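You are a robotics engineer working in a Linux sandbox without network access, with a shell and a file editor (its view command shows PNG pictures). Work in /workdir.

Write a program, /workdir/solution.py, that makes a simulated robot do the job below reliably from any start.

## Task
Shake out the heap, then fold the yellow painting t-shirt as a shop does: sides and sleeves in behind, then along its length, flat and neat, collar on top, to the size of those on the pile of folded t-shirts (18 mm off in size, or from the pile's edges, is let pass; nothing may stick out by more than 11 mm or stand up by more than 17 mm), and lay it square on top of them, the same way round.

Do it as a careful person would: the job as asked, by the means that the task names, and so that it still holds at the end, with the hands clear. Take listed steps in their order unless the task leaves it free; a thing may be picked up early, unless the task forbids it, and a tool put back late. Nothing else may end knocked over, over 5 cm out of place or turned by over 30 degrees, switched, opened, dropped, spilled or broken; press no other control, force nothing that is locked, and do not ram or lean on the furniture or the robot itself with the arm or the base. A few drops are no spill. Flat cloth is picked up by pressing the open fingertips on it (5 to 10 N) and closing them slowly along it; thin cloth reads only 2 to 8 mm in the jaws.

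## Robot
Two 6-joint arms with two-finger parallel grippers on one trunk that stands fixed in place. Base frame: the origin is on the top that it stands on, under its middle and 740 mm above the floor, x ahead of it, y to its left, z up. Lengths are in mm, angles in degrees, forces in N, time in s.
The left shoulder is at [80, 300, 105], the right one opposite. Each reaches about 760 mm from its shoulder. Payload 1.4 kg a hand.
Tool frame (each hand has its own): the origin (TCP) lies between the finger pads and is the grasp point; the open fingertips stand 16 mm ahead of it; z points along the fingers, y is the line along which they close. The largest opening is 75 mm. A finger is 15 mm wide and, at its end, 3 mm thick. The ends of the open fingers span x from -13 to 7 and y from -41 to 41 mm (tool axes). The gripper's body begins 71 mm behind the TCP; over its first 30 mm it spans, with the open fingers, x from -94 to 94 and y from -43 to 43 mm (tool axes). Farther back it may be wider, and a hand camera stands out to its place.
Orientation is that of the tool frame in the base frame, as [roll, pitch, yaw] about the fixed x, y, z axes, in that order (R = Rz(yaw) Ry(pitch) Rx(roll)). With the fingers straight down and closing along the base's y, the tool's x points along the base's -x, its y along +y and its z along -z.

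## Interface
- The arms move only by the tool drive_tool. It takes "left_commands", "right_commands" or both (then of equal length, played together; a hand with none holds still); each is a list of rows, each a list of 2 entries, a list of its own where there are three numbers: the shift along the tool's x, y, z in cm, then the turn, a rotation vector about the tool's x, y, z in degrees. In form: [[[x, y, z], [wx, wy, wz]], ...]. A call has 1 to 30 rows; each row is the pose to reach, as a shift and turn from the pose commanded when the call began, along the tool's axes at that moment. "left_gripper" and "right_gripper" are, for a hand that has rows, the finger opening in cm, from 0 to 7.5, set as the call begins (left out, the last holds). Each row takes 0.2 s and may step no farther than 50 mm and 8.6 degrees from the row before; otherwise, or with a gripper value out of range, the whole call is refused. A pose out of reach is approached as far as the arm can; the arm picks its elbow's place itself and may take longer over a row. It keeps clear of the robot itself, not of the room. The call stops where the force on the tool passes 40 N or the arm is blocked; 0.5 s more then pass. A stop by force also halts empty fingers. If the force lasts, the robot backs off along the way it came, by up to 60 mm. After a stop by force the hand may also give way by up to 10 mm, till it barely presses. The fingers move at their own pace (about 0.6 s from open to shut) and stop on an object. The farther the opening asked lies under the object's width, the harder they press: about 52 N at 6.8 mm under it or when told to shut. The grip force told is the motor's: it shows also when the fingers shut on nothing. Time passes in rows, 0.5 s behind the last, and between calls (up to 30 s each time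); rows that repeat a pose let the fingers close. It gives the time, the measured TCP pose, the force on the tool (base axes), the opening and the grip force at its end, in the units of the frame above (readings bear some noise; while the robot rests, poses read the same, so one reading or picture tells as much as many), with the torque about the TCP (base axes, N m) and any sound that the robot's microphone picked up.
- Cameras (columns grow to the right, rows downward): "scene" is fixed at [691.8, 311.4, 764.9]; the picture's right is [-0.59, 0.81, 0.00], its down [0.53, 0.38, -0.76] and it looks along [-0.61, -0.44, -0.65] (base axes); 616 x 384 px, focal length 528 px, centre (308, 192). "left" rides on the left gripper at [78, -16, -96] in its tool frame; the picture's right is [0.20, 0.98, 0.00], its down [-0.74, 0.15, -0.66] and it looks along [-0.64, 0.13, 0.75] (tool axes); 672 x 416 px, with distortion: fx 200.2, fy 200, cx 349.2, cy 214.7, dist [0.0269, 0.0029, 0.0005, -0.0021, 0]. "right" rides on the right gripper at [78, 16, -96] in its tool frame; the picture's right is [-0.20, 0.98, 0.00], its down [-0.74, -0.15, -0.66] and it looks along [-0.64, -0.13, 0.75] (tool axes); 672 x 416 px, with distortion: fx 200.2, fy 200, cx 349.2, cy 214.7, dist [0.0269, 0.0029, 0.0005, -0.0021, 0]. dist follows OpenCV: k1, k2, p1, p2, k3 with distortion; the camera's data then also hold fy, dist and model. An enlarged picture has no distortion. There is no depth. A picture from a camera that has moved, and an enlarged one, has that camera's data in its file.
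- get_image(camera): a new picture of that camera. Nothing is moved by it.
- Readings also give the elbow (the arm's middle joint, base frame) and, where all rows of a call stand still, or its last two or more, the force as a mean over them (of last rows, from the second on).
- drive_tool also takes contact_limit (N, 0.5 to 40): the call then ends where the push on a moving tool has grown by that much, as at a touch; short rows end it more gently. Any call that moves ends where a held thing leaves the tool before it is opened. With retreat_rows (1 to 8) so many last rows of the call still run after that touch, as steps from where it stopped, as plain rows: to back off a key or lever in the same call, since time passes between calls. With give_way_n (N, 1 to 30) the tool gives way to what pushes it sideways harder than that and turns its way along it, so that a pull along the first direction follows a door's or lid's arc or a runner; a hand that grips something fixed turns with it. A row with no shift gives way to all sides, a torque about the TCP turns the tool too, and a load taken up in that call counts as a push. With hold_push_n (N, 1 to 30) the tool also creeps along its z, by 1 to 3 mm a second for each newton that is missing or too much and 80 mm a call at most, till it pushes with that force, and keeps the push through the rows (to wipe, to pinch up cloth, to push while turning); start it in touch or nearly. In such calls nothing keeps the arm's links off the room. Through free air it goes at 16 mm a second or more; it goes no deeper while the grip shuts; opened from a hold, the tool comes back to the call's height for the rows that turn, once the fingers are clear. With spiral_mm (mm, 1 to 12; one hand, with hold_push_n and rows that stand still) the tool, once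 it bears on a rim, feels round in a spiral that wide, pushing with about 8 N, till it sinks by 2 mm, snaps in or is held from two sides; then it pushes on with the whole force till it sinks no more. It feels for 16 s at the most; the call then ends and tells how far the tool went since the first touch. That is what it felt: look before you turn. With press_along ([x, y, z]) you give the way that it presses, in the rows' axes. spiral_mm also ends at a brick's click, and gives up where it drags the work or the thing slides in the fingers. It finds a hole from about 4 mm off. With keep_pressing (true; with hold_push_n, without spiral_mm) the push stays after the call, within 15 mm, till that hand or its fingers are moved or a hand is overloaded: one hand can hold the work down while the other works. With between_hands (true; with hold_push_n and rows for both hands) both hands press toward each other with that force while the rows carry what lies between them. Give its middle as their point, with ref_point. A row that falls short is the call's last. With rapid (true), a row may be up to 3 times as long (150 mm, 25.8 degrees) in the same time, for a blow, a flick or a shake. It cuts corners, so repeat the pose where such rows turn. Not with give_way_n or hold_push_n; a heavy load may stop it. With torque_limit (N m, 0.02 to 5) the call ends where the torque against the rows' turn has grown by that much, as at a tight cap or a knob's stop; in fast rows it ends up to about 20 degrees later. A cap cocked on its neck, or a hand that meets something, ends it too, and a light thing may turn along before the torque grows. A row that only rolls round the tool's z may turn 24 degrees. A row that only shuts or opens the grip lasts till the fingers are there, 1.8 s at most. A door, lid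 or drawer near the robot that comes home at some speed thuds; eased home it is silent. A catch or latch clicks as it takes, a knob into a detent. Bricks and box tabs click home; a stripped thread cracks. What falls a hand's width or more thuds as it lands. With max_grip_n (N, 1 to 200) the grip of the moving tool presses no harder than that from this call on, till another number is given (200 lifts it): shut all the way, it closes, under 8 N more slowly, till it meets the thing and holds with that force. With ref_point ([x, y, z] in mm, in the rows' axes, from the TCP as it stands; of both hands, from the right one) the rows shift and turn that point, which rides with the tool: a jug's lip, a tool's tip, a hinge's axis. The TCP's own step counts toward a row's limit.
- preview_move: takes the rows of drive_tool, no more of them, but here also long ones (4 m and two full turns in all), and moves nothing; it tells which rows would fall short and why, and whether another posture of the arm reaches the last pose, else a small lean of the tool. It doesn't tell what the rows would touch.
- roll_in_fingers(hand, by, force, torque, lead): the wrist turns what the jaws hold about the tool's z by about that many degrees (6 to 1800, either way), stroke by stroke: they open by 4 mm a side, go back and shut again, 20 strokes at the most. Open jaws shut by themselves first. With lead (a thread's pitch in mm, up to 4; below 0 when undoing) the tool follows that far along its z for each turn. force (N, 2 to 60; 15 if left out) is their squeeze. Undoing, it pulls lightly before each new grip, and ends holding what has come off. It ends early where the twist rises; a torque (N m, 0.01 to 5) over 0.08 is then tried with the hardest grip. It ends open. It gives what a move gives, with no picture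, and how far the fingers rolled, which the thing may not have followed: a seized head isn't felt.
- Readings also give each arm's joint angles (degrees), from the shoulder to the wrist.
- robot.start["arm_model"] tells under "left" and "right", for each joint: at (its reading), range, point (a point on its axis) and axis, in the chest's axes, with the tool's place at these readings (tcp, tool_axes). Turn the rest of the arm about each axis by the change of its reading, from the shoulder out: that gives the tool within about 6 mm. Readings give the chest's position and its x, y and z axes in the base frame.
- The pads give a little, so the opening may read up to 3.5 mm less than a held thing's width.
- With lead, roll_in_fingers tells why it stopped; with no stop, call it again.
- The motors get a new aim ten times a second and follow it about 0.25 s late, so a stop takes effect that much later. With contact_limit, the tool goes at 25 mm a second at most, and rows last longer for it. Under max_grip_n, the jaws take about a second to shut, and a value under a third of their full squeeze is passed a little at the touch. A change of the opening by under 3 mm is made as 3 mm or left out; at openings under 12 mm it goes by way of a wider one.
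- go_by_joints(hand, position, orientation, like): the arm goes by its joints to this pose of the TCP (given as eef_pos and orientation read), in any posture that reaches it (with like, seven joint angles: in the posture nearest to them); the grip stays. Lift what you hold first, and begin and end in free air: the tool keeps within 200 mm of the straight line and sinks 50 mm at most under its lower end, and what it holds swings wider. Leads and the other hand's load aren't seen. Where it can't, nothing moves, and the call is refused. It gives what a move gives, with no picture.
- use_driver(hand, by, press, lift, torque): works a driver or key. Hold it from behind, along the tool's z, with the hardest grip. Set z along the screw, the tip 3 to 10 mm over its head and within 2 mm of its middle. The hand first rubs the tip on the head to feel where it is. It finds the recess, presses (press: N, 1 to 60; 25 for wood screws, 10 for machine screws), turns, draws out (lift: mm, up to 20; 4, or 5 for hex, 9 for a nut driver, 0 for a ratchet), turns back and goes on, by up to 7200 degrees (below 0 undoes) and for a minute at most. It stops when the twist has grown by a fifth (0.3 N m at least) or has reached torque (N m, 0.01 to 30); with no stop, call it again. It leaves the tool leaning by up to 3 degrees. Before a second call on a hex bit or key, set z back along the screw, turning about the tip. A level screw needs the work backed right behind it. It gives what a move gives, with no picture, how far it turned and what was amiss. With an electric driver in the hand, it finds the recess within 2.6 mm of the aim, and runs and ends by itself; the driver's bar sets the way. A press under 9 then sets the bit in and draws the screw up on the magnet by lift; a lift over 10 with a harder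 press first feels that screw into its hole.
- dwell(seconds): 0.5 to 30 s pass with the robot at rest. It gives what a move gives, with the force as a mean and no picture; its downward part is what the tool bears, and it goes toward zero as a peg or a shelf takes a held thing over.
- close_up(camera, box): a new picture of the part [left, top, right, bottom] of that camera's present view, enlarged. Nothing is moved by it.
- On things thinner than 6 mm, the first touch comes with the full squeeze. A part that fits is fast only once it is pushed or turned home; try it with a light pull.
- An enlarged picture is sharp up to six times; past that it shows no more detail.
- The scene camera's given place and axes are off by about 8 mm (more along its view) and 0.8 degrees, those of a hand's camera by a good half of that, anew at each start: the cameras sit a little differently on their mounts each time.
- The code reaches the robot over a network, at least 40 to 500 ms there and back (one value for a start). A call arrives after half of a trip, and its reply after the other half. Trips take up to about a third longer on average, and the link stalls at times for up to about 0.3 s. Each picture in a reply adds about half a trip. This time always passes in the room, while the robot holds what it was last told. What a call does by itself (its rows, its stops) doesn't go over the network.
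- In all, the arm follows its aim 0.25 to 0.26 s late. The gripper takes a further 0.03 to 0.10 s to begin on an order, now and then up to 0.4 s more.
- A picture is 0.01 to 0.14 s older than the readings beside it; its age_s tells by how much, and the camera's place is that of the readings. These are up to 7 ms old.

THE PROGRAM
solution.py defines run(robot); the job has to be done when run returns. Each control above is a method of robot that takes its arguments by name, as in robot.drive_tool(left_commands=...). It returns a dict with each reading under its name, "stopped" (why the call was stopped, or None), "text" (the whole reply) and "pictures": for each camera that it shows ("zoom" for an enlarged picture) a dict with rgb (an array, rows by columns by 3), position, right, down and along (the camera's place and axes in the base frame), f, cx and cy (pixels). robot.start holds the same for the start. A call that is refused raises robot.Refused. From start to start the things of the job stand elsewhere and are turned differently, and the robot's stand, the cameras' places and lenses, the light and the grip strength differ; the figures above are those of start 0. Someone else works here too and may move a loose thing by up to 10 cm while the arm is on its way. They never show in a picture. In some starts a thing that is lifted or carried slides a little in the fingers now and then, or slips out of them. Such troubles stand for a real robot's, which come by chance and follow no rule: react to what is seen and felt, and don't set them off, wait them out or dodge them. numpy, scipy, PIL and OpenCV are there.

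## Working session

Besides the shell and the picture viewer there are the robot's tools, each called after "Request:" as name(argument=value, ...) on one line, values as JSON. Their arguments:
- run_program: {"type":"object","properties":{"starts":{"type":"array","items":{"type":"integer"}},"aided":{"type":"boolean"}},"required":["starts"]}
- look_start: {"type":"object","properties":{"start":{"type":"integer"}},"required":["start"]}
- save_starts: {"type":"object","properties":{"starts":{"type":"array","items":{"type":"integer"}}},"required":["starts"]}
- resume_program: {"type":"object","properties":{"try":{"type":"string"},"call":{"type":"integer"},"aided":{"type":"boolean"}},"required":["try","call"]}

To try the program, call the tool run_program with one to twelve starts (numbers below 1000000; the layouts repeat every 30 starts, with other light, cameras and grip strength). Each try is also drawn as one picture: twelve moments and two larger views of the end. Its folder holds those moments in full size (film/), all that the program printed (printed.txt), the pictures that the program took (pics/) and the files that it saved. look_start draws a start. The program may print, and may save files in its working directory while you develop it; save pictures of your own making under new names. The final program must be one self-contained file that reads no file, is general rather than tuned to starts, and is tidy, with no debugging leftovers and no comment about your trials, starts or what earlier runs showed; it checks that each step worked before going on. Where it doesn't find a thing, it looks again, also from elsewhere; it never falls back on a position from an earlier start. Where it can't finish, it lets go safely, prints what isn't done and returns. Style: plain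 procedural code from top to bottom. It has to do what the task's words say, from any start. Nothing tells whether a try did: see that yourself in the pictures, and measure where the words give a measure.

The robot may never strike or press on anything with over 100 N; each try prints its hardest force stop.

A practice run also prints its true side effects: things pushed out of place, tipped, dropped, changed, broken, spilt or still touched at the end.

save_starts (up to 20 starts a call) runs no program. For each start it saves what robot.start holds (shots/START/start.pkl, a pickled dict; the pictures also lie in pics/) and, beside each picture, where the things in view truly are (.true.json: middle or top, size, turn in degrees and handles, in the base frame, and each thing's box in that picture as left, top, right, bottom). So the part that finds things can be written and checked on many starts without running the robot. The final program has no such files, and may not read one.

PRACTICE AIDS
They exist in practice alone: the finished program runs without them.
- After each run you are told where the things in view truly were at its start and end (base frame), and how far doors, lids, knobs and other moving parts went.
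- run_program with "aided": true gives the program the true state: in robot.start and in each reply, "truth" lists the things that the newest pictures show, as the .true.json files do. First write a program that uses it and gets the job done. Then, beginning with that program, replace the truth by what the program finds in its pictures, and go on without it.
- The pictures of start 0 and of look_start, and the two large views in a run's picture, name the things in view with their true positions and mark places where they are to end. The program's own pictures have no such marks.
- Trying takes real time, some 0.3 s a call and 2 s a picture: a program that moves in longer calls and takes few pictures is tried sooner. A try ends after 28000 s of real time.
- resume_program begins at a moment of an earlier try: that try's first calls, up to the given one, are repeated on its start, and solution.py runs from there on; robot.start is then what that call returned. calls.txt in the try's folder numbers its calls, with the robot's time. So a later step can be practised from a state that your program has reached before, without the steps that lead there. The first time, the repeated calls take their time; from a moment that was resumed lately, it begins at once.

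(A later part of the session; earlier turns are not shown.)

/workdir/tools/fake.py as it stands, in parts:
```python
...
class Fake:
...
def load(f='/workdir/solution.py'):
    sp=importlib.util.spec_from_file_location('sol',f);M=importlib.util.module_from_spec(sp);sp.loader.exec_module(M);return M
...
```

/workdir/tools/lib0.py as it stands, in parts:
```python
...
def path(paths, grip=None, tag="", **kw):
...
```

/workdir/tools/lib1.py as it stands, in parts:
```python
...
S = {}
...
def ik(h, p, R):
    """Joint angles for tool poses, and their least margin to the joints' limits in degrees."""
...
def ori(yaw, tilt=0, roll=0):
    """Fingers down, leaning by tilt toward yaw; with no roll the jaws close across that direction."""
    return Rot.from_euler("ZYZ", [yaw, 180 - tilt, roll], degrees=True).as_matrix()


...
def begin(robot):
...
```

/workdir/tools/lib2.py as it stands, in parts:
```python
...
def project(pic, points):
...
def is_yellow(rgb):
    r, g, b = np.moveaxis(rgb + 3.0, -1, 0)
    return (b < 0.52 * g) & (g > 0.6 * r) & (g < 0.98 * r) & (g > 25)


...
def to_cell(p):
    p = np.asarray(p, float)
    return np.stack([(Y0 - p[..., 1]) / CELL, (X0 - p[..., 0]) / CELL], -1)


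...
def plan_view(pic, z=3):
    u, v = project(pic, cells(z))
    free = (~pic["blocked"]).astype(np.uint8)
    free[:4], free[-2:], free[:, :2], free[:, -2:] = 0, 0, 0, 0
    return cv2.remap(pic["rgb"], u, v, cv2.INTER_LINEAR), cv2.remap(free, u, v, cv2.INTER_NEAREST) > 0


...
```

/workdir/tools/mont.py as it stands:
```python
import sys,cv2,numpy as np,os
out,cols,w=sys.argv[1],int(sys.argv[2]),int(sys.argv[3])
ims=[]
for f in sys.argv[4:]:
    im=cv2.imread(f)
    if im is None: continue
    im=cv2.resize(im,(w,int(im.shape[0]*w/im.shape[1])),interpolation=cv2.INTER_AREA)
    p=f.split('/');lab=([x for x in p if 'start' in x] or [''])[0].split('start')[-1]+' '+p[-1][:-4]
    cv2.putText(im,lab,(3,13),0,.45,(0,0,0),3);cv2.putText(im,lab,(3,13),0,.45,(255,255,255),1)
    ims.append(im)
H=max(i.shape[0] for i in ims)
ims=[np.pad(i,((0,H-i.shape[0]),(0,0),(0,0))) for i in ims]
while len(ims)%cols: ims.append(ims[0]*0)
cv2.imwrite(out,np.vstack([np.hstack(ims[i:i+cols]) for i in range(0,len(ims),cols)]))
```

```bash
cd /workdir; for s in 11 13 20; do echo == $s; cut -c1-330 runs/008_start$s/log.txt; done
```

```text
== 11
calib t=2.2/1 | l [441 346 351] e[ 1 -2  1]/0 tilt45 F[-2  0 -4] o75.0 g0 | r [ 443 -344  353] e[-2  1 -1]/0 tilt45 F[-1 -1 -3] o75.0 g0 
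calib t=5.6/5 | l [415 300 327] e[ 1  0 -1]/0 tilt45 F[ 0  0 -2] o75.0 g0 | r [ 415 -299  328] e[ 0 -1 -2]/0 tilt45 F[-1 -1 -3] o75.0 g0 
calib t=9.1/8 | l [336 162 428] e[ 0 -2 -1]/0 tilt56 F[1 0 1] o75.0 g0 | r [ 350 -160  395] e[-1 -1 -1]/0 tilt50 F[-3  1 -3] o75.0 g0 
offsets left [ 0.6 -2.6  0.6 -4.1 -0.1  0. ]
offsets right [ 1.1  1.1  2.8 -1.5  0.4 -0.7]
overview t=11.5/12 
   T [[220, -2, 2], [202, 74, 1], [323, 96, 1], [152, 18, 3]] [278, 170, 2] 0.17 127.0
 t=14.7/15 | r [ 300 -299  200] e[ 0 -1  0]/0 tilt12 F[2 0 2] o75.0 g0 
over t=16.8/16 | l [315  94 112] e[-2  1 -2]/0 tilt3 F[0 0 1] o40.0 g0 
down t=18.0/20 | l [314  91  27] e[-1  3  0]/0 tilt3 F[0 1 2] o40.0 g0 
press t=19.5/27 | l [313  92  21] e[0 3 6]/0 tilt3 F[0 1 8] o40.0 g0 
shut t=21.3/38 | l [310  93  21] e[ 3 -2  0]/1 tilt4 F[ 2 -1  8] o6.5 g34 
 t=23.0/52 | l [332 188  95] e[-2  2  5]/1 tilt3 F[ 0  0 -2] o6.5 g34 
over t=25.1/73 | r [157  23 110] e[ 2  1 -1]/0 tilt3 F[-1 -2 -1] o40.0 g0 
down t=26.3/84 | r [160  22  30] e[-1  2 -3]/0 tilt3 F[0 1 1] o40.0 g0 
press t=27.8/97 | r [160  22  22] e[0 2 5]/0 tilt3 F[0 0 2] o40.0 g0 
shut t=33.6/155 | r [160  22  20] e[-1  0  1]/0 tilt3 F[0 0 0] o0.0 g0 
up t=37.0/185 | l [301 158 410] e[-1  2 10]/1 tilt55 F[ 0 -1  3] o6.2 g32 | r [ 303 -220  417] e[-3  0  3]/0 tilt57 F[-2  1 -2] o0.0 g0 
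shake t=39.4/201 | l [297 160 413] e[3 0 7]/0 tilt56 F[ 0  0 -2] o6.2 g32 | r [ 299 -221  416] e[1 1 4]/0 tilt58 F[ 0  0 -2] o0.0 g0 
lay t=43.4/229 | l [464 170  26] e[6 0 4]/1 tilt3 F[ 5 -2  4] o6.2 g32 | r [ 471 -230   30] e[-1  0  1]/0 tilt3 F[5 2 0] o0.0 g0 
   T [[318, 110, 12], [349, 140, 2], [477, 157, 2], [299, 105, 5]] [295, 99, 19] 0.19 66.0
open t=44.6/236 | l [467 171  25] e[ 3 -1  5]/0 tilt3 F[ 6 -2  2] o35.3 g0 | r [ 470 -231   29] e[0 1 1]/0 tilt3 F[2 0 0] o35.0 g0 
off t=46.1/244 | l [470 168  94] e[0 2 6]/1 tilt5 F[-1  1 -2] o35.3 g0 | r [ 473 -231   98] e[-3  1  2]/1 tilt6 F[-4 -1 -2] o35.0 g0 
overview t=48.8/245 | l [337 158 425] e[-1  1  1]/1 tilt56 F[0 0 0] o75.0 g0 | r [ 353 -159  392] e[-3 -2  2]/1 tilt50 F[ 0  0 -2] o75.0 g0 
   T [[318, 110, 12], [349, 139, 1], [476, 161, 3], [299, 105, 5]] [294, 99, 19] 0.2 66.0
over t=52.8/250 | l [334 145 150] e[ 15 -20 -40]/38 tilt6 F[3 5 2] o39.7 g0 | r [371  45 174] e[-39  65 -64]/18 tilt17 F[ 2 -4  1] o39.4 g0 
      left hand out of reach, approached as far as the arm can: row 10 (row 10: the arm would meet the other arm; short by 8.0 mm and 7.0 degrees) right hand out of reach, approached as far as the arm can: row 10 (row 10: the arm would meet the other arm; short by 23.0 mm and 5.0 degrees)
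down t=53.9/251 | l [335 137 113] e[ 13 -13 -86]/37 tilt7 F[-1  4  5] o40.0 g0 | r [376  43 170] e[ -44   66 -143]/21 tilt17 F[ 4 -5 -2] o39.7 g0 
      right hand out of reach, approached as far as the arm can: row 1 (row 1: the arm would meet the other arm; short by 42.0 mm and 4.0 degrees)
press t=55.3/252 | l [333 139 106] e[ 15 -14 -79]/37 tilt7 F[-2  6  2] o39.7 g0 | r [376  45 162] e[ -44   65 -135]/21 tilt16 F[ 4 -4  3] o39.7 g0 
shut t=57.0/253 | l [334 134 105] e[-1  5  1]/2 tilt8 F[-3  3  0] o0.0 g44 | r [382  58 166] e[ -6 -13  -4]/3 tilt20 F[ 2 -4 -2] o0.0 g44 
   T [[318, 110, 12], [349, 139, 1], [476, 161, 3], [299, 105, 5]] [294, 99, 19] 0.2 66.0
half 54.182169576346794 {'left': np.float64(-45.0), 'right': np.float64(45.0)}
up t=58.2/254 | l [329 132 108] e[ 51 -98 412]/83 tilt8 F[1 0 0] o0.0 g44 | r [380  53 168] e[   0 -128  352]/96 tilt20 F[-2 -3 -2] o0.0 g44 STOP stopped in row 2 (left hand): the arm was blocked (hand on the other arm); the commanded pose is now the measured one
      stops so far: 1 stopped in row 2 (left hand): the arm was blocked (hand on the other arm); the commanded pose is now the measured one
   T [[318, 110, 12], [349, 139, 1], [476, 161, 3], [299, 105, 5]] [294, 99, 19] 0.2 66.0
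shake t=60.0/257 | l [399 137  79] e[-70  -5  30]/3 tilt8 F[-8  4  0] o0.0 g44 | r [437  51 152] e[-57   2  16]/3 tilt21 F[ 0 -6 -2] o0.0 g43 
      right hand out of reach, approached as far as the arm can: row 2 (row 2: joint 4 at its end (1 is at the shoulder); short by 38.0 mm and 0.0 degrees) stops so far: 1
   T [[318, 110, 12], [349, 139, 1], [476, 161, 3], [299, 105, 5]] [294, 99, 19] 0.2 66.0
lay t=61.1/260 | l [417 131 104] e[-287  -97  -76]/16 tilt9 F[-5  4 -3] o0.0 g44 | r [438  45 169] e[-308 -119 -141]/62 tilt23 F[-1 -6  1] o0.0 g43 
      right hand out of reach, approached as far as the arm can: row 1 (row 1: joint 4 at its end (1 is at the shoulder); short by 10.0 mm and 2.0 degrees) stops so far: 1
   T [[318, 110, 12], [349, 139, 1], [476, 161, 3], [299, 105, 5]] [294, 99, 19] 0.2 66.0
open t=62.9/262 | l [429 145 107] e[-299 -111  -79]/13 tilt8 F[ 8 12  0] o34.1 g0 | r [445  37 166] e[-315 -111 -138]/60 tilt22 F[ -2 -11  -1] o33.8 g0 
      stops so far: 1
off t=64.2/263 | l [422 151 139] e[-292 -117  -41]/14 tilt6 F[-4 13 -7] o34.4 g0 | r [433  39 182] e[-303 -113  -84]/59 tilt23 F[-6 -9  1] o34.4 g0 
      right hand out of reach, approached as far as the arm can: row 1 (row 1: joint 4 at its end (1 is at the shoulder); short by 22.0 mm and 1.0 degrees) stops so far: 1
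overview t=65.4/264 | l [434 145 158] e[-98  14 268]/133 tilt15 F[-6  1 -3] o74.4 g0 | r [425   2 205] e[ -75 -164  189]/60 tilt28 F[6 4 3] o74.4 g0 
      left hand out of reach, approached as far as the arm can: row 1 (row 1: joint 4 at its end (1 is at the shoulder); short by 6.0 mm and 2.0 degrees) stops so far: 1
   T [[318, 110, 12], [349, 139, 1], [476, 161, 3], [299, 105, 5]] [294, 99, 19] 0.2 66.0
== 13
calib t=2.2/1 | l [442 344 351] e[-1  0  1]/0 tilt45 F[ 0  0 -1] o75.0 g0 | r [ 441 -345  350] e[0 2 2]/0 tilt45 F[-3  0 -4] o75.0 g0 
calib t=4.9/5 | l [415 300 326] e[0 0 0]/0 tilt45 F[1 1 3] o75.0 g0 | r [ 416 -301  326] e[-1  1  0]/0 tilt45 F[2 0 4] o75.0 g0 
calib t=7.8/8 | l [336 160 426] e[0 0 0]/0 tilt56 F[-1  0 -2] o75.0 g0 | r [ 350 -162  394] e[0 1 0]/0 tilt50 F[ 2 -1  2] o75.0 g0 
offsets left [-1.1 -0.3 -3.1  2.   0.   0. ]
offsets right [-0.9  1.2 -3.2 -0.8 -0.5  0.1]
overview t=9.6/10 
   T [[220, -2, 2], [202, 74, 1], [323, 96, 1], [152, 18, 3]] [278, 170, 2] 0.17 127.0
 t=12.3/13 | r [ 299 -300  204] e[ 1  0 -4]/0 tilt12 F[-1  1 -1] o75.0 g0 
over t=14.2/15 | l [313  95 114] e[ 0 -1 -4]/0 tilt3 F[-1  1  1] o40.0 g0 
down t=15.3/18 | l [315  95  30] e[-1 -1 -3]/0 tilt3 F[ 0 -2  2] o40.0 g0 
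press t=16.6/24 | l [314  96  22] e[-1 -2  6]/0 tilt3 F[-1  0  1] o40.0 g0 
shut t=18.8/37 | l [314  96  21] e[1 0 0]/0 tilt3 F[-1  0  2] o7.1 g36 
 t=20.3/47 | l [332 188  98] e[-2  2  2]/1 tilt3 F[ 3 -2  0] o7.1 g35 
over t=22.2/60 | r [160  24 112] e[-1  1 -2]/0 tilt3 F[-2 -6 -2] o40.0 g0 
down t=23.3/66 | r [161  28  28] e[-2 -3 -1]/0 tilt3 F[0 1 2] o40.0 g0 
press t=24.6/75 | r [161  26  20] e[-1 -2  7]/0 tilt3 F[0 1 3] o40.0 g0 
shut t=30.3/112 | r [160  29  20] e[ 1 -3  0]/1 tilt3 F[0 2 2] o0.6 g2 
up t=33.5/136 | l [298 160 419] e[2 0 1]/1 tilt56 F[ 0 -1  1] o6.5 g34 | r [ 302 -219  418] e[-2 -1  2]/0 tilt57 F[-1  1 -5] o0.3 g0 
shake t=35.9/153 | l [298 160 416] e[2 0 4]/0 tilt56 F[ 1  0 -1] o6.5 g33 | r [ 302 -217  417] e[-2 -3  3]/1 tilt57 F[ 0 -1 -4] o0.3 g0 
lay t=39.6/185 | l [469 171  30] e[ 1 -1  0]/0 tilt3 F[-8  3 -1] o6.5 g33 | r [ 471 -226   28] e[-1 -4  2]/0 tilt4 F[-6 -1 -2] o0.3 g0 
   T [[347, 135, 10], [355, 139, 11], [479, 167, 8], [308, 102, 3]] [272, 113, 19] 0.2 64.0
open t=40.7/192 | l [471 171  29] e[-1 -1  1]/0 tilt3 F[-3  2 -1] o34.7 g0 | r [ 471 -227   28] e[-1 -3  2]/0 tilt4 F[3 0 0] o35.3 g0 
off t=41.8/197 | l [471 170  99] e[-1  0  1]/0 tilt8 F[-5  2 -2] o34.7 g0 | r [ 470 -227   99] e[ 0 -3  1]/0 tilt7 F[-5 -2 -2] o35.3 g0 
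overview t=44.3/200 | l [334 159 423] e[2 0 3]/0 tilt56 F[1 0 0] o74.7 g0 | r [ 352 -160  394] e[-3 -2  0]/0 tilt50 F[-2  0 -3] o75.0 g0 
   T [[346, 135, 10], [354, 139, 11], [479, 168, 7], [308, 102, 3]] [271, 113, 18] 0.21 64.0
over t=46.9/204 | l [360 124 191] e[-24   3 -81]/28 tilt16 F[0 0 0] o39.7 g0 | r [405  46 212] e[ -38   96 -101]/35 tilt30 F[2 2 2] o40.0 g0 STOP stopped in row 7 (left hand): the arm was blocked (arm near the other arm); the commanded pose is now the measured one
      stops so far: 1 stopped in row 7 (left hand): the arm was blocked (arm near the other arm); the commanded pose is now the measured one
down t=48.2/205 | l [346 128 125] e[-10  -1 -98]/16 tilt8 F[-1  1  0] o39.4 g0 | r [387  86 131] e[ -20   56 -104]/21 tilt25 F[3 0 2] o40.0 g0 
      left hand out of reach, approached as far as the arm can: row 3 (row 3: the arm would meet the other arm; short by 32.0 mm and 6.0 degrees) right hand out of reach, approached as far as the arm can: row 3 (row 3: the arm would meet the other arm; short by 31.0 mm and 6.0 degrees) stops so far: 1
press t=49.5/206 | l [345 127 117] e[-10  -1 -90]/16 tilt8 F[ 0 -1  2] o39.4 g0 | r [388  86 122] e[-21  56 -95]/20 tilt24 F[-1 -3  1] o39.7 g0 
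      stops so far: 1
shut t=50.8/207 | l [347 126 117] e[-1  1  1]/0 tilt8 F[-1  0  0] o0.0 g36 | r [388  91 120] e[ 0 -4  1]/1 tilt25 F[-2 -1 -1] o0.0 g39 
      stops so far: 1
   T [[346, 135, 10], [354, 139, 11], [479, 168, 7], [308, 102, 3]] [271, 113, 18] 0.21 64.0
half 27.24541245787996 {'left': np.float64(89.99999999999999), 'right': np.float64(90.0)}
up t=51.7/209 STOP stopped in row 1 (left hand): the arm was blocked (arm near the other arm); the commanded pose is now the measured one
      stops so far: 2 stopped in row 1 (left hand): the arm was blocked (arm near the other arm); the commanded pose is now the measured one
   T [[346, 135, 10], [354, 139, 11], [479, 168, 7], [308, 102, 3]] [271, 113, 18] 0.21 64.0
shake t=53.3/211 | l [428 127  91] e[-81  -1  26]/0 tilt8 F[-6  1 -2] o0.0 g35 | r [448  90  98] e[-60   0  22]/0 tilt25 F[-1 -2  1] o0.0 g39 
      right hand out of reach, approached as far as the arm can: row 2 (row 2: the arm can't take that pose from this posture; short by 22.0 mm and 0.0 degrees) stops so far: 2
   T [[346, 135, 10], [354, 139, 11], [479, 168, 7], [308, 102, 3]] [271, 113, 18] 0.21 64.0
lay t=54.4/214 | l [438 118 116] e[-308 -111  -88]/55 tilt12 F[ 4 -1  1] o0.0 g35 | r [450  82 113] e[-320 -130  -85]/83 tilt26 F[ 4  2 -1] o0.0 g40 
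      right hand out of reach, approached as far as the arm can: row 1 (row 1: the arm can't take that pose from this posture; short by 11.0 mm and 2.0 degrees) stops so far: 2
   T [[346, 135, 10], [354, 139, 11], [479, 168, 7], [308, 102, 3]] [271, 113, 18] 0.21 64.0
open t=56.4/216 | l [438 118 117] e[-308 -111  -89]/55 tilt12 F[ 0 -1  0] o35.0 g0 | r [450  82 114] e[-320 -129  -86]/83 tilt26 F[-1 -1  0] o35.0 g0 
      stops so far: 2
off t=57.5/217 | l [428 111 134] e[-298 -104  -36]/72 tilt23 F[-6  2 -3] o35.0 g0 | r [447  77 122] e[-317 -124  -24]/83 tilt25 F[0 0 0] o35.0 g0 
      right hand out of reach, approached as far as the arm can: row 2 (row 2: the arm can't take that pose from this posture; short by 12.0 mm and 1.0 degrees) stops so far: 2
overview t=59.1/218 | l [440  38 189] e[-104  121  237]/55 tilt23 F[ 2 -1  0] o75.0 g0 | r [415 -42 158] e[ -66 -120  237]/57 tilt41 F[1 0 0] o75.0 g0 
      left hand out of reach, approached as far as the arm can: row 3 (row 3: joint 4 at its end (1 is at the shoulder); short by 24.0 mm and 2.0 degrees) stops so far: 2
   T [[346, 135, 10], [354, 139, 11], [479, 168, 7], [308, 102, 3]] [271, 113, 18] 0.21 64.0
== 20
calib t=2.1/1 | l [440 342 349] e[1 1 2]/0 tilt45 F[ 1  0 -1] o75.0 g0 | r [ 440 -344  351] e[1 1 1]/0 tilt45 F[-1  1 -2] o75.0 g0 
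calib t=4.7/5 | l [414 300 326] e[1 0 0]/0 tilt45 F[-1  0 -2] o75.0 g0 | r [ 415 -300  326] e[0 0 0]/0 tilt45 F[-1 -1 -2] o75.0 g0 
calib t=7.7/8 | l [334 158 427] e[ 2  1 -1]/1 tilt56 F[ 0  0 -1] o75.0 g0 | r [ 349 -163  394] e[0 2 0]/0 tilt50 F[3 0 4] o75.0 g0 
offsets left [ 0.9 -1.8  2.   0.4  0.1  0.3]
offsets right [-0.  -0.6 -0.8  0.4 -0.2 -0.4]
overview t=9.4/10 
   T [[250, 142, 2], [268, 66, 1], [147, 44, 1], [318, 122, 3]] [192, -30, 2] 0.17 128.0
 t=12.0/13 | r [ 302 -300  200] e[-2  0  0]/0 tilt11 F[0 0 1] o75.0 g0 
over t=13.7/15 | l [309 116 111] e[ 1 -1 -1]/0 tilt3 F[-2  1 -2] o40.0 g0 
down t=14.8/18 | l [310 115  29] e[ 1  0 -2]/0 tilt3 F[0 1 2] o40.0 g0 
press t=16.1/27 | l [309 115  25] e[2 1 2]/0 tilt3 F[ 1 -1  7] o39.8 g0 
shut t=18.1/45 | l [307 114  25] e[1 1 0]/1 tilt3 F[-1  1  6] o4.1 g52 
 t=20.2/64 | l [330 190  98] e[0 0 2]/1 tilt3 F[-4  0 -2] o3.9 g52 
over t=22.1/79 | r [156  44 108] e[1 2 2]/0 tilt1 F[-1 -4 -2] o40.0 g0 
down t=23.2/88 | r [157  47  26] e[ 0 -1  1]/0 tilt1 F[0 0 2] o40.0 g0 
press t=24.4/101 | r [156  47  21] e[ 1 -1  6]/0 tilt1 F[2 3 9] o40.0 g0 
shut t=30.1/144 | r [155  43  21] e[2 4 0]/1 tilt1 F[ 1 -1  8] o4.4 g17 
up t=33.4/176 | l [299 145 426] e[ 1 15 -6]/4 tilt58 F[-1 -7 -3] o3.9 g52 | r [ 301 -206  418] e[ -1 -14   2]/3 tilt57 F[-1  6 -5] o3.9 g14 
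shake t=35.7/192 | l [298 146 424] e[ 2 14 -4]/4 tilt57 F[ 0 -5 -2] o3.7 g52 | r [ 300 -209  418] e[  0 -11   2]/3 tilt57 F[-1  4 -4] o3.9 g15 
lay t=39.4/221 | l [469 150  30] e[ 1 20  0]/5 tilt7 F[-7 -5  3] o3.7 g52 | r [ 468 -213   28] e[  2 -17   2]/4 tilt4 F[-7  5  2] o4.1 g15 
   T [[343, -96, 10], [408, -125, 11], [468, -212, 7], [474, 134, 0]] [369, 4, 7] 0.25 40.0
open t=40.5/229 | l [469 167  27] e[1 3 3]/1 tilt3 F[-1  0  0] o34.7 g0 | r [ 471 -228   28] e[-1 -2  2]/0 tilt1 F[-3  0  0] o35.2 g0 
off t=41.5/234 | l [468 171  97] e[ 2 -1  3]/0 tilt7 F[ 6 -2  1] o34.7 g0 | r [ 472 -230   97] e[-2  0  3]/0 tilt4 F[7 1 2] o35.2 g0 
overview t=44.0/237 | l [336 160 424] e[0 0 3]/0 tilt56 F[1 1 4] o74.8 g0 | r [ 347 -161  392] e[2 0 2]/1 tilt50 F[1 0 2] o75.0 g0 
   T [[337, -74, 2], [403, -103, 7], [463, -214, 13], [467, 133, 5]] [364, 23, 6] 0.27 53.0
over t=47.5/241 | l [386 -10 198] e[-36 -59 -88]/22 tilt20 F[ 3 -2  1] o39.8 g0 | r [ 374 -123  164] e[ 23  33 -54]/54 tilt12 F[ 1 -1 -1] o40.0 g0 STOP stopped in row 12 (left hand): the arm was blocked (arm near the other arm); the commanded pose is now the measured one
      left hand out of reach, approached as far as the arm can: row 11 (row 11: the arm would meet the other arm; short by 12.0 mm and 2.0 degrees) right hand out of reach, approached as far as the arm can: row 11 (row 11: the arm would meet the other arm; short by 10.0 mm and 8.0 degrees) stops so far: 1
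down t=48.6/242 | l [375 -11 159] e[ -25  -58 -132]/19 tilt13 F[-5 10 -2] o39.1 g0 | r [ 377 -126  133] e[  20   36 -106]/41 tilt6 F[ 4 -5  2] o39.8 g0 
      left hand out of reach, approached as far as the arm can: row 2 (row 2: the arm would meet the other arm; short by 4.0 mm and 1.0 degrees) stops so far: 1
press t=49.9/243 | l [374 -10 150] e[ -23  -58 -123]/19 tilt12 F[-3 10 -1] o39.1 g0 | r [ 377 -126  124] e[ 21  36 -97]/40 tilt5 F[ 2 -6  1] o39.8 g0 
      stops so far: 1
shut t=50.9/244 | l [380 -22 153] e[-7 11 -3]/3 tilt15 F[1 2 0] o0.0 g39 | r [ 378 -117  122] e[-1 -9  2]/2 tilt8 F[ 2 -1 -1] o0.0 g40 
      the left forearm leant on something, up to 5 N stops so far: 1
   T [[337, -74, 2], [403, -103, 7], [463, -214, 13], [467, 133, 5]] [364, 23, 6] 0.27 53.0
half 50.07961161989977 {'left': np.float64(-45.0), 'right': np.float64(45.0)}
up t=51.8/245 | l [374 -20 156] e[  6  50 364]/110 tilt15 F[4 0 4] o0.0 g39 | r [ 367 -116  128] e[ 13  46 392]/81 tilt7 F[ 2 -4 -4] o0.0 g40 
      left hand out of reach, approached as far as the arm can: row 1 (row 1: the arm would meet the other arm; short by 8.0 mm and 5.0 degrees) stops so far: 1
   T [[337, -74, 2], [403, -103, 7], [463, -214, 13], [467, 133, 5]] [364, 23, 6] 0.27 53.0
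shake t=52.9/247 | l [373 -22 148] e[  7  52 372]/110 tilt16 F[ 3 -1  0] o0.0 g39 | r [ 387 -122   94] e[ -7  52 426]/79 tilt9 F[3 3 2] o0.0 g40 
      left hand out of reach, approached as far as the arm can: row 1 (row 1: the arm would meet the other arm; short by 35.0 mm and 0.0 degrees) stops so far: 1
   T [[337, -74, 2], [403, -103, 7], [463, -214, 13], [467, 133, 5]] [364, 23, 6] 0.27 53.0
lay t=54.0/249 | l [376 -39 206] e[ 144   69 -178]/90 tilt22 F[-10   8 -10] o0.0 g39 | r [ 348 -128  144] e[ 172   58 -116]/26 tilt10 F[ 0 -6  2] o0.0 g40 
      right hand out of reach, approached as far as the arm can: row 2 (row 2: joint 4 at its end (1 is at the shoulder); short by 11.0 mm and 2.0 degrees) stops so far: 1
   T [[337, -74, 2], [403, -103, 7], [463, -214, 13], [467, 133, 5]] [364, 23, 6] 0.27 53.0
open t=55.4/251 | l [360 -26 202] e[ 160   56 -174]/90 tilt19 F[-5  8 -4] o33.8 g0 | r [ 357 -137  144] e[ 163   67 -116]/23 tilt6 F[  7 -10   6] o33.8 g0 
      stops so far: 1
off t=56.9/252 | l [376 -14 210] e[ 144   44 -112]/86 tilt18 F[ 2 -1  0] o35.0 g0 | r [ 379 -126  150] e[141  56 -52]/21 tilt9 F[-2 -2  0] o35.0 g0 STOP stopped in row 2 (left hand): the force on the tool passed its limit at 40 N (the readings are from after the stop) (hand on the other arm); the commanded pose is now the measur
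      left hand out of reach, approached as far as the arm can: row 1 (row 1: joint 4 at its end (1 is at the shoulder); short by 13.0 mm and 1.0 degrees) right hand out of reach, approached as far as the arm can: row 1 (row 1: joint 4 at its end (1 is at the shoulder); short by 32.0 mm and 3.0 degrees) s
overview t=58.3/253 | l [368  -9 212] e[-32 168 215]/58 tilt18 F[-2  4  3] o74.5 g0 | r [ 374 -142  164] e[-25 -19 230]/130 tilt9 F[ 3 -5 -4] o74.3 g0 
      left hand out of reach, approached as far as the arm can: row 1 (row 1: joint 4 at its end (1 is at the shoulder); short by 29.0 mm and 6.0 degrees) stops so far: 2, the hardest at 40 N
   T [[337, -74, 2], [403, -103, 7], [463, -214, 13], [467, 133, 5]] [364, 23, 6] 0.27 53.0
```

View /workdir/runs/008_start10/film.png

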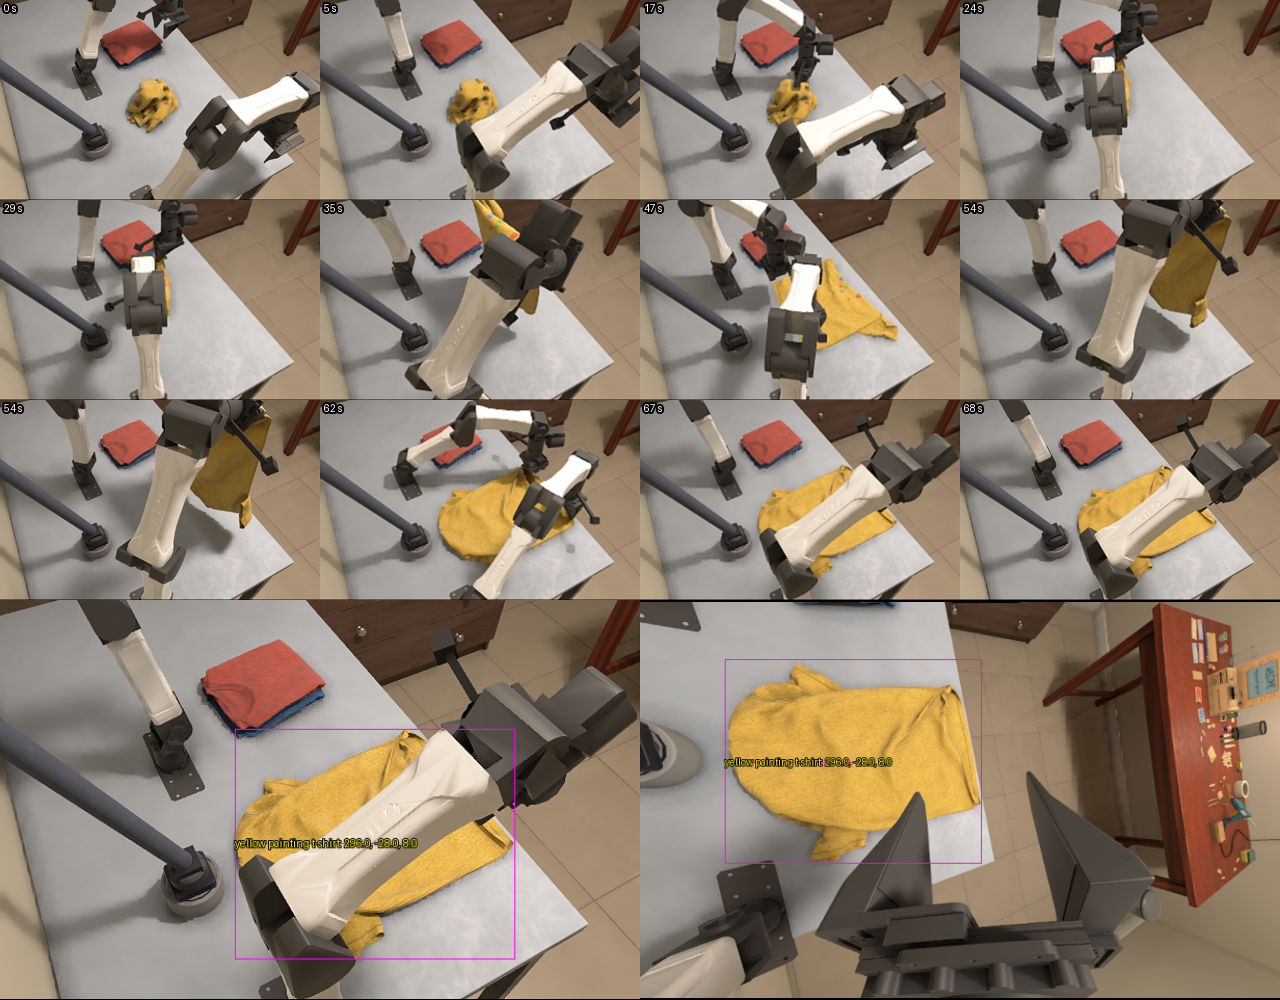

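```bash
cd /workdir; ls runs/008_start10 runs/008_start17; cat > tools/pv.py <<'E'
import pickle,sys,numpy as np,cv2
sys.path.insert(0,'/workdir/tools')
import fake
M=fake.load()
def plan(pic,x0=600,y0=300,w=640,h=600,c=1.0,z=3):
    x,y=np.meshgrid(x0-c*np.arange(h),y0-c*np.arange(w),indexing='ij')
    u,v=M.project(pic,np.stack([x,y,0*x+z],-1))
    im=cv2.remap(pic['rgb'],u,v,cv2.INTER_CUBIC)
    return im
def grid(im,x0=600,y0=300,c=1.0,step=100):
    im=im.copy()
    for x in range(-100,800,step):
        for y in range(-500,800,step):
            p=(int((y0-y)/c),int((x0-x)/c));cv2.drawMarker(im,p,(0,0,255),cv2.MARKER_CROSS,7,1)
    return im
E
python -c "
import sys;sys.path.insert(0,'tools')
from pv import *
ims=[]
for s in (10,18):
    ims.append(np.hstack([grid(plan(pickle.load(open(f'runs/008_start{s}/0{k}_zoom.pkl','rb')))) for k in (4,5)]))
cv2.imwrite('view/a.png',np.vstack(ims)[:,:,::-1])
"; grep " T " runs/008_start10/log.txt runs/008_start18/log.txt runs/008_start17/log.txt
```

```text
runs/008_start10:
01_heap.pkl
01_heap.png
02_sleeves.pkl
02_sleeves.png
03_hem.pkl
03_hem.png
04_zoom.pkl
05_zoom.pkl
calls.txt
film
film.png
log.txt
pics
printed.txt
solution.py

runs/008_start17:
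01_heap.pkl
01_heap.png
02_sleeves.pkl
02_sleeves.png
03_hem.pkl
03_hem.png
04_zoom.pkl
05_zoom.pkl
calls.txt
film
film.png
log.txt
pics
printed.txt
solution.py
runs/008_start10/log.txt:   T [[250, 142, 2], [268, 66, 1], [147, 44, 1], [318, 122, 3]] [192, -30, 2] 0.17 128.0
runs/008_start10/log.txt:   T [[220, 197, 4], [204, -139, 13], [483, -222, 14], [473, 174, 1]] [335, -5, 2] 0.58 40.0
runs/008_start10/log.txt:   T [[220, 197, 5], [205, -140, 13], [477, -230, 4], [467, 172, 8]] [332, -5, 2] 0.6 46.0
runs/008_start10/log.txt:   T [[213, 190, 2], [217, -135, 17], [477, -231, 3], [467, 172, 8]] [330, -5, 2] 0.6 44.0
runs/008_start10/log.txt:   T [[380, 120, 504], [390, -173, 504], [397, -206, 117], [412, 180, 153]] [377, -16, 44] 0.18 526.0
runs/008_start10/log.txt:   T [[380, 118, 503], [391, -172, 505], [397, -179, 117], [394, 158, 144]] [360, -23, 42] 0.15 525.0
runs/008_start10/log.txt:   T [[512, 132, 17], [524, -176, 24], [155, -210, 1], [211, 157, 6]] [93, -42, 2] 0.78 35.0
runs/008_start10/log.txt:   T [[514, 126, 18], [536, -181, 16], [155, -210, 1], [211, 157, 6]] [93, -42, 2] 0.8 34.0
runs/008_start18/log.txt:   T [[250, 142, 2], [268, 66, 1], [147, 44, 1], [318, 122, 3]] [192, -30, 2] 0.17 128.0
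runs/008_start18/log.txt:   T [[225, 184, 8], [206, -151, 12], [470, -224, 7], [431, 168, 1]] [332, -5, 3] 0.57 31.0
runs/008_start18/log.txt:   T [[225, 184, 8], [209, -151, 12], [469, -225, 15], [427, 164, 1]] [327, -5, 2] 0.57 44.0
runs/008_start18/log.txt:   T [[227, 166, 15], [212, -139, 13], [469, -225, 15], [427, 164, 1]] [326, -5, 2] 0.56 44.0
runs/008_start18/log.txt:   T [[367, 123, 518], [380, -168, 495], [419, -190, 185], [395, 187, 207]] [407, -7, 111] 0.14 551.0
runs/008_start18/log.txt:   T [[369, 122, 516], [382, -169, 496], [439, -184, 187], [410, 182, 204]] [466, -11, 116] 0.21 548.0
runs/008_start18/log.txt:   T [[509, 125, 25], [504, -168, 19], [260, -205, 13], [242, 178, 2]] [146, -22, 3] 0.71 42.0
runs/008_start18/log.txt:   T [[514, 148, 19], [503, -176, 17], [260, -205, 13], [242, 178, 2]] [146, -22, 3] 0.71 41.0
runs/008_start17/log.txt:   T [[220, -2, 2], [202, 74, 1], [323, 96, 1], [152, 18, 3]] [278, 170, 2] 0.17 127.0
runs/008_start17/log.txt:   T [[244, -212, 2], [214, 89, 7], [480, 157, 21], [477, -230, 7]] [340, -44, 6] 0.54 37.0
runs/008_start17/log.txt:   T [[245, -217, 2], [219, 85, 4], [466, 172, 8], [486, -235, 5]] [341, -51, 6] 0.57 40.0
runs/008_start17/log.txt:   T [[243, -226, 1], [217, 83, 1], [466, 172, 8], [480, -240, 4]] [341, -52, 8] 0.55 41.0
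runs/008_start17/log.txt:   T [[396, -151, 485], [365, -177, 242], [457, -58, 31], [434, -240, 178]] [479, -170, 74] 0.12 521.0
runs/008_start17/log.txt:   T [[398, -153, 487], [377, -180, 241], [562, -91, 51], [474, -220, 178]] [538, -138, 88] 0.13 524.0
runs/008_start17/log.txt:   T [[120, -182, 2], [321, -200, 2], [570, -91, -45], [454, -251, 1]] [577, -157, 0] 0.35 49.0
runs/008_start17/log.txt:   T [[117, -183, 2], [322, -200, 2], [571, -91, -45], [454, -251, 1]] [577, -157, -2] 0.35 49.0
```

View /workdir/view/a.png

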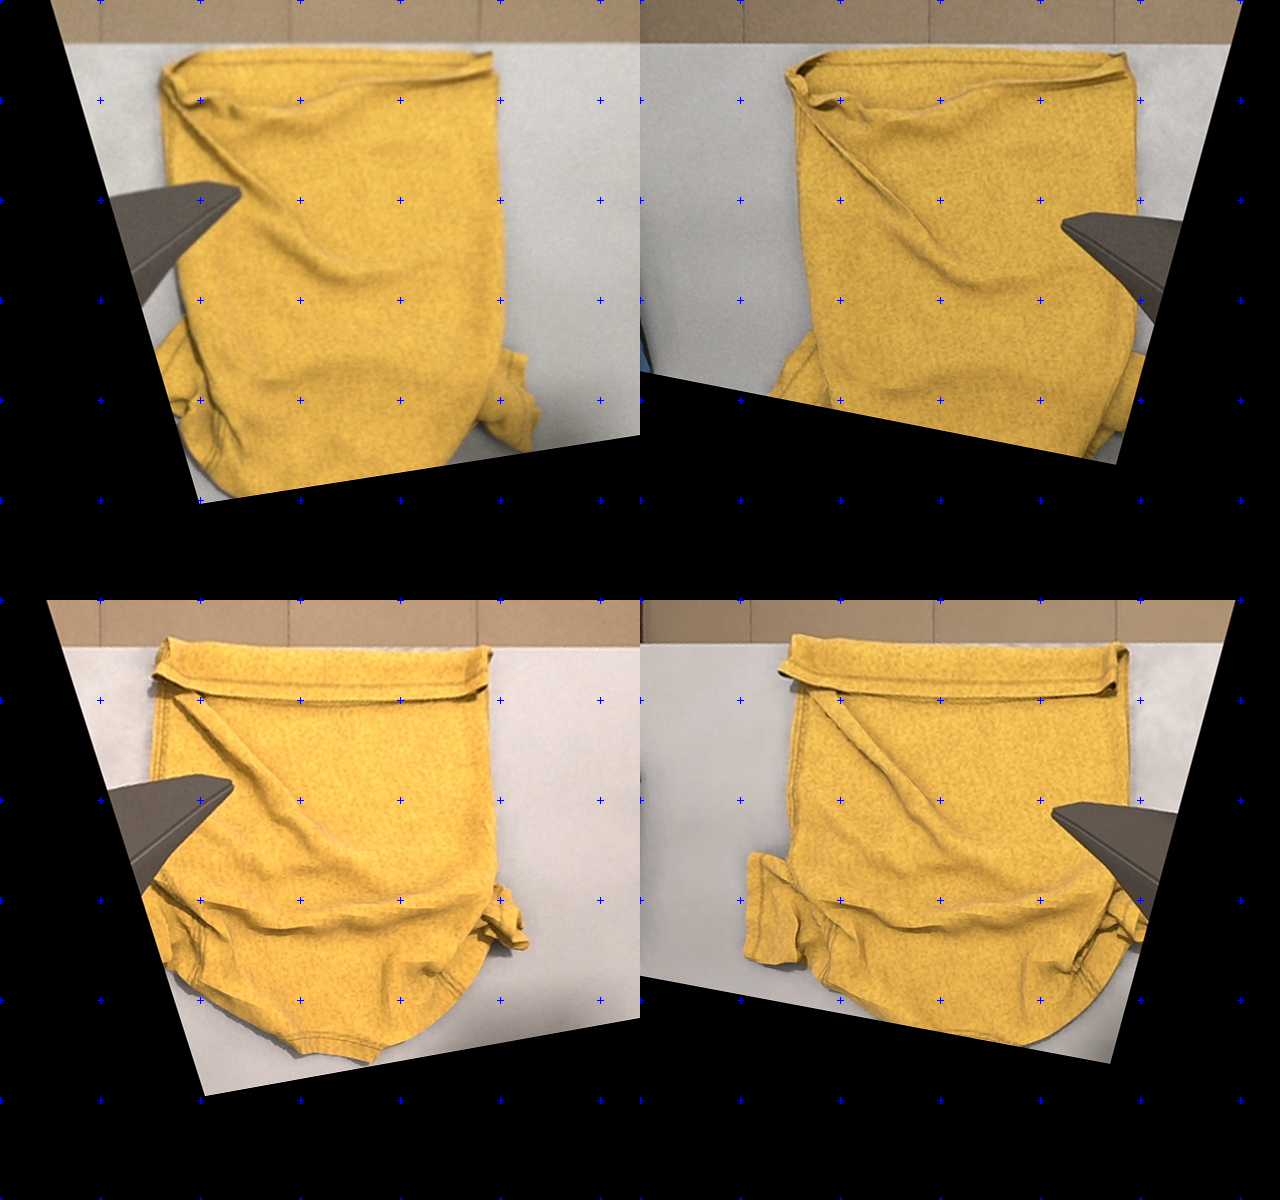

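```bash
cd /workdir; cat > /tmp/t1.py <<'E'
import sys,glob;sys.path.insert(0,'tools')
from pv import *
ims=[]
for f in ['008_start10/01_heap','008_start10/02_sleeves','008_start10/03_hem','008_start18/02_sleeves','008_start18/03_hem','008_start17/02_sleeves','008_start20/02_sleeves','008_start11/02_sleeves','008_start17/03_hem']:
    pics,T=pickle.load(open(f'runs/{f}.pkl','rb'))
    yes=np.zeros(M.SHAPE,bool);no=yes.copy();acc=0;w=0
    for p in pics:
        im,free=M.plan_view(p);y=M.is_yellow(im.astype(float))
        yes|=y&free;no|=~y&free;acc=acc+im*free[...,None].astype(float);w=w+free[...,None]
    m=yes&~no
    t=[x for x in T if 'yellow' in x['name']][0]
    print(f,m.sum()*4,t['lies_open'],m.sum()*4/t['lies_open'])
    im=(acc/np.maximum(w,1)).astype(np.uint8)
    cs=cv2.findContours(m.astype(np.uint8),cv2.RETR_LIST,cv2.CHAIN_APPROX_NONE)[0];cv2.drawContours(im,cs,-1,(0,0,255),1)
    for q in t['own_corners']+[t['neck']]: cv2.circle(im,tuple(np.int32(M.to_cell(q))),3,(255,0,0),-1)
    ims.append(im[30:350,130:550])
cv2.imwrite('view/a.png',np.vstack([np.hstack(ims[i:i+3]) for i in (0,3,6)])[:,:,::-1])
print(T)
E
python /tmp/t1.py
```

```text
008_start10/01_heap 21760 0.17 127999.99999999999
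008_start10/02_sleeves 103116 0.6 171860.0
008_start10/03_hem 141084 0.8 176355.0
008_start18/02_sleeves 96240 0.57 168842.10526315792
008_start18/03_hem 125612 0.71 176918.30985915495
008_start17/02_sleeves 95956 0.57 168343.8596491228
008_start20/02_sleeves 40276 0.27 149170.37037037036
008_start11/02_sleeves 39128 0.2 195640.0
008_start17/03_hem 55920 0.35 159771.42857142858
[{'name': 'yellow painting t-shirt', 'centre': [407.0, -151.0, 14.0], 'corners': [[583.0, -173.0, -2.0], [580.0, -82.0, -21.0], [111.0, -175.0, 13.0], [116.0, -198.0, 9.0]], 'top_z': 49.0, 'own_corners': [[117.0, -183.0, 2.0], [322.0, -200.0, 2.0], [571.0, -91.0, -45.0], [454.0, -251.0, 1.0]], 'lies_open': 0.35, 'neck': [577.0, -157.0, -2.0]}]
```

View /workdir/view/a.png

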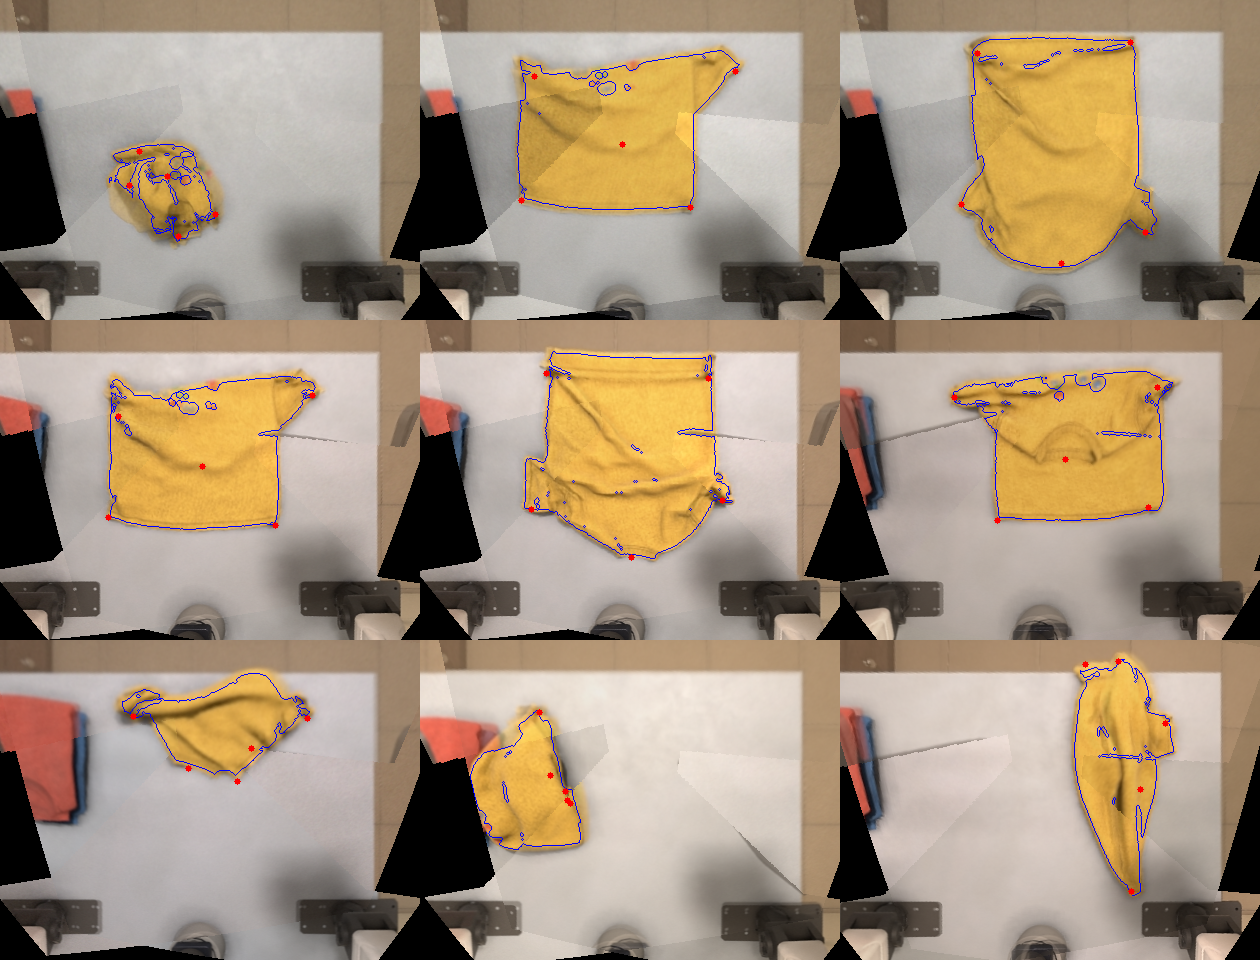

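```bash
cd /workdir; cat > /tmp/t2.py <<'E'
import sys;sys.path.insert(0,'tools')
import fake,numpy as np
M=fake.load();F=fake.Fake(M,0);M.begin(F)
m=M.S['arm']['right'];print(m['range'],m['at'],m['lengths'],m['point'])
h='right'
for z in (20,100,250,400,520):
  print('z',z)
  for r in (60,90,120,150,200,250,300,400,450,500,550,600,650,700):
    p=np.array([60+r,-300,z]);ts=np.arange(-80,131,2)
    ok=M.ik(h,p,np.array([M.ori(0,t) for t in ts]))[1]>3
    print(' %d:%s'%(r,(int(ts[ok].min()),int(ts[ok].max())) if ok.any() else None),end='')
  print()
print('side roll')
for z in (20,100):
  for r in (150,200,300,400,450,500):
    p=np.array([60+r,-300,z]);ts=np.arange(-90,91,2)
    ok=M.ik(h,p,np.array([M.ori(90,t,-90) for t in ts]))[1]>3
    print(' %d:%s'%(r,(int(ts[ok].min()),int(ts[ok].max())) if ok.any() else None),end='')
  print()
E
python /tmp/t2.py; python tools/mont.py view/a.png 2 640 runs/008_start20/film/*0[6-9]* 2>/dev/null; ls runs/008_start20/film
```

```text
[[-148.  173.]
 [ -88.  118.]
 [   2.  175.]
 [ -88.   88.]
 [   2.  178.]
 [-118.  118.]] [ 0.18 24.87 72.7  82.63 89.9   0.41] [252.27191679 263.97223339  73.95851395] [[  60.  -300.    64.1]
 [  80.  -299.9  105. ]
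 [ 191.  -299.6  344.5]
 [ 441.8 -298.8  371.7]
 [ 481.  -298.7  297.6]
 [ 441.4 -298.7  262.4]]
z 20
 60:(-80, 30) 90:(-72, 36) 120:(-62, 42) 150:(-54, 48) 200:(-42, 52) 250:(-34, 56) 300:(-26, 64) 400:(-10, 80) 450:(-2, 84) 500:(10, 88) 550:(22, 92) 600:(32, 98) 650:(44, 104) 700:(58, 116)
z 100
 60:(-12, 34) 90:(-22, 46) 120:(-24, 52) 150:(-22, 58) 200:(-20, 68) 250:(-16, 74) 300:(-10, 78) 400:(0, 92) 450:(8, 94) 500:(18, 96) 550:(28, 100) 600:(40, 104) 650:(50, 112) 700:(62, 122)
z 250
 60:None 90:(44, 46) 120:(36, 58) 150:(30, 74) 200:(24, 92) 250:(22, 110) 300:(22, 112) 400:(26, 114) 450:(32, 114) 500:(40, 116) 550:(48, 118) 600:(58, 122) 650:(68, 128) 700:(80, 130)
z 400
 60:None 90:None 120:None 150:(60, 74) 200:(56, 130) 250:(52, 130) 300:(52, 130) 400:(56, 130) 450:(62, 130) 500:(68, 130) 550:(74, 130) 600:(82, 130) 650:(92, 130) 700:(108, 130)
z 520
 60:None 90:None 120:None 150:None 200:(78, 130) 250:(78, 130) 300:(78, 130) 400:(84, 130) 450:(88, 130) 500:(92, 130) 550:(100, 130) 600:(108, 130) 650:(130, 130) 700:None
side roll
 150:(-86, 86) 200:(-78, 78) 300:None 400:None 450:None 500:None
 150:None 200:None 300:None 400:None 450:None 500:None
00_0s.png
01_5s.png
02_12s.png
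03_18s.png
04_23s.png
05_30s.png
06_42s.png
07_48s.png
08_52s.png
09_54s.png
10_59s.png
11_59s.png
```

```bash
cd /workdir; python tools/mont.py view/a.png 2 616 runs/008_start20/film/07_48s.png runs/008_start20/film/05_30s.png runs/008_start18/film/03* runs/008_start18/film/08*; ls runs/008_start18/film
```

```text
00_0s.png
01_5s.png
02_17s.png
03_23s.png
04_28s.png
05_40s.png
06_45s.png
07_60s.png
08_61s.png
09_69s.png
10_75s.png
11_77s.png
```

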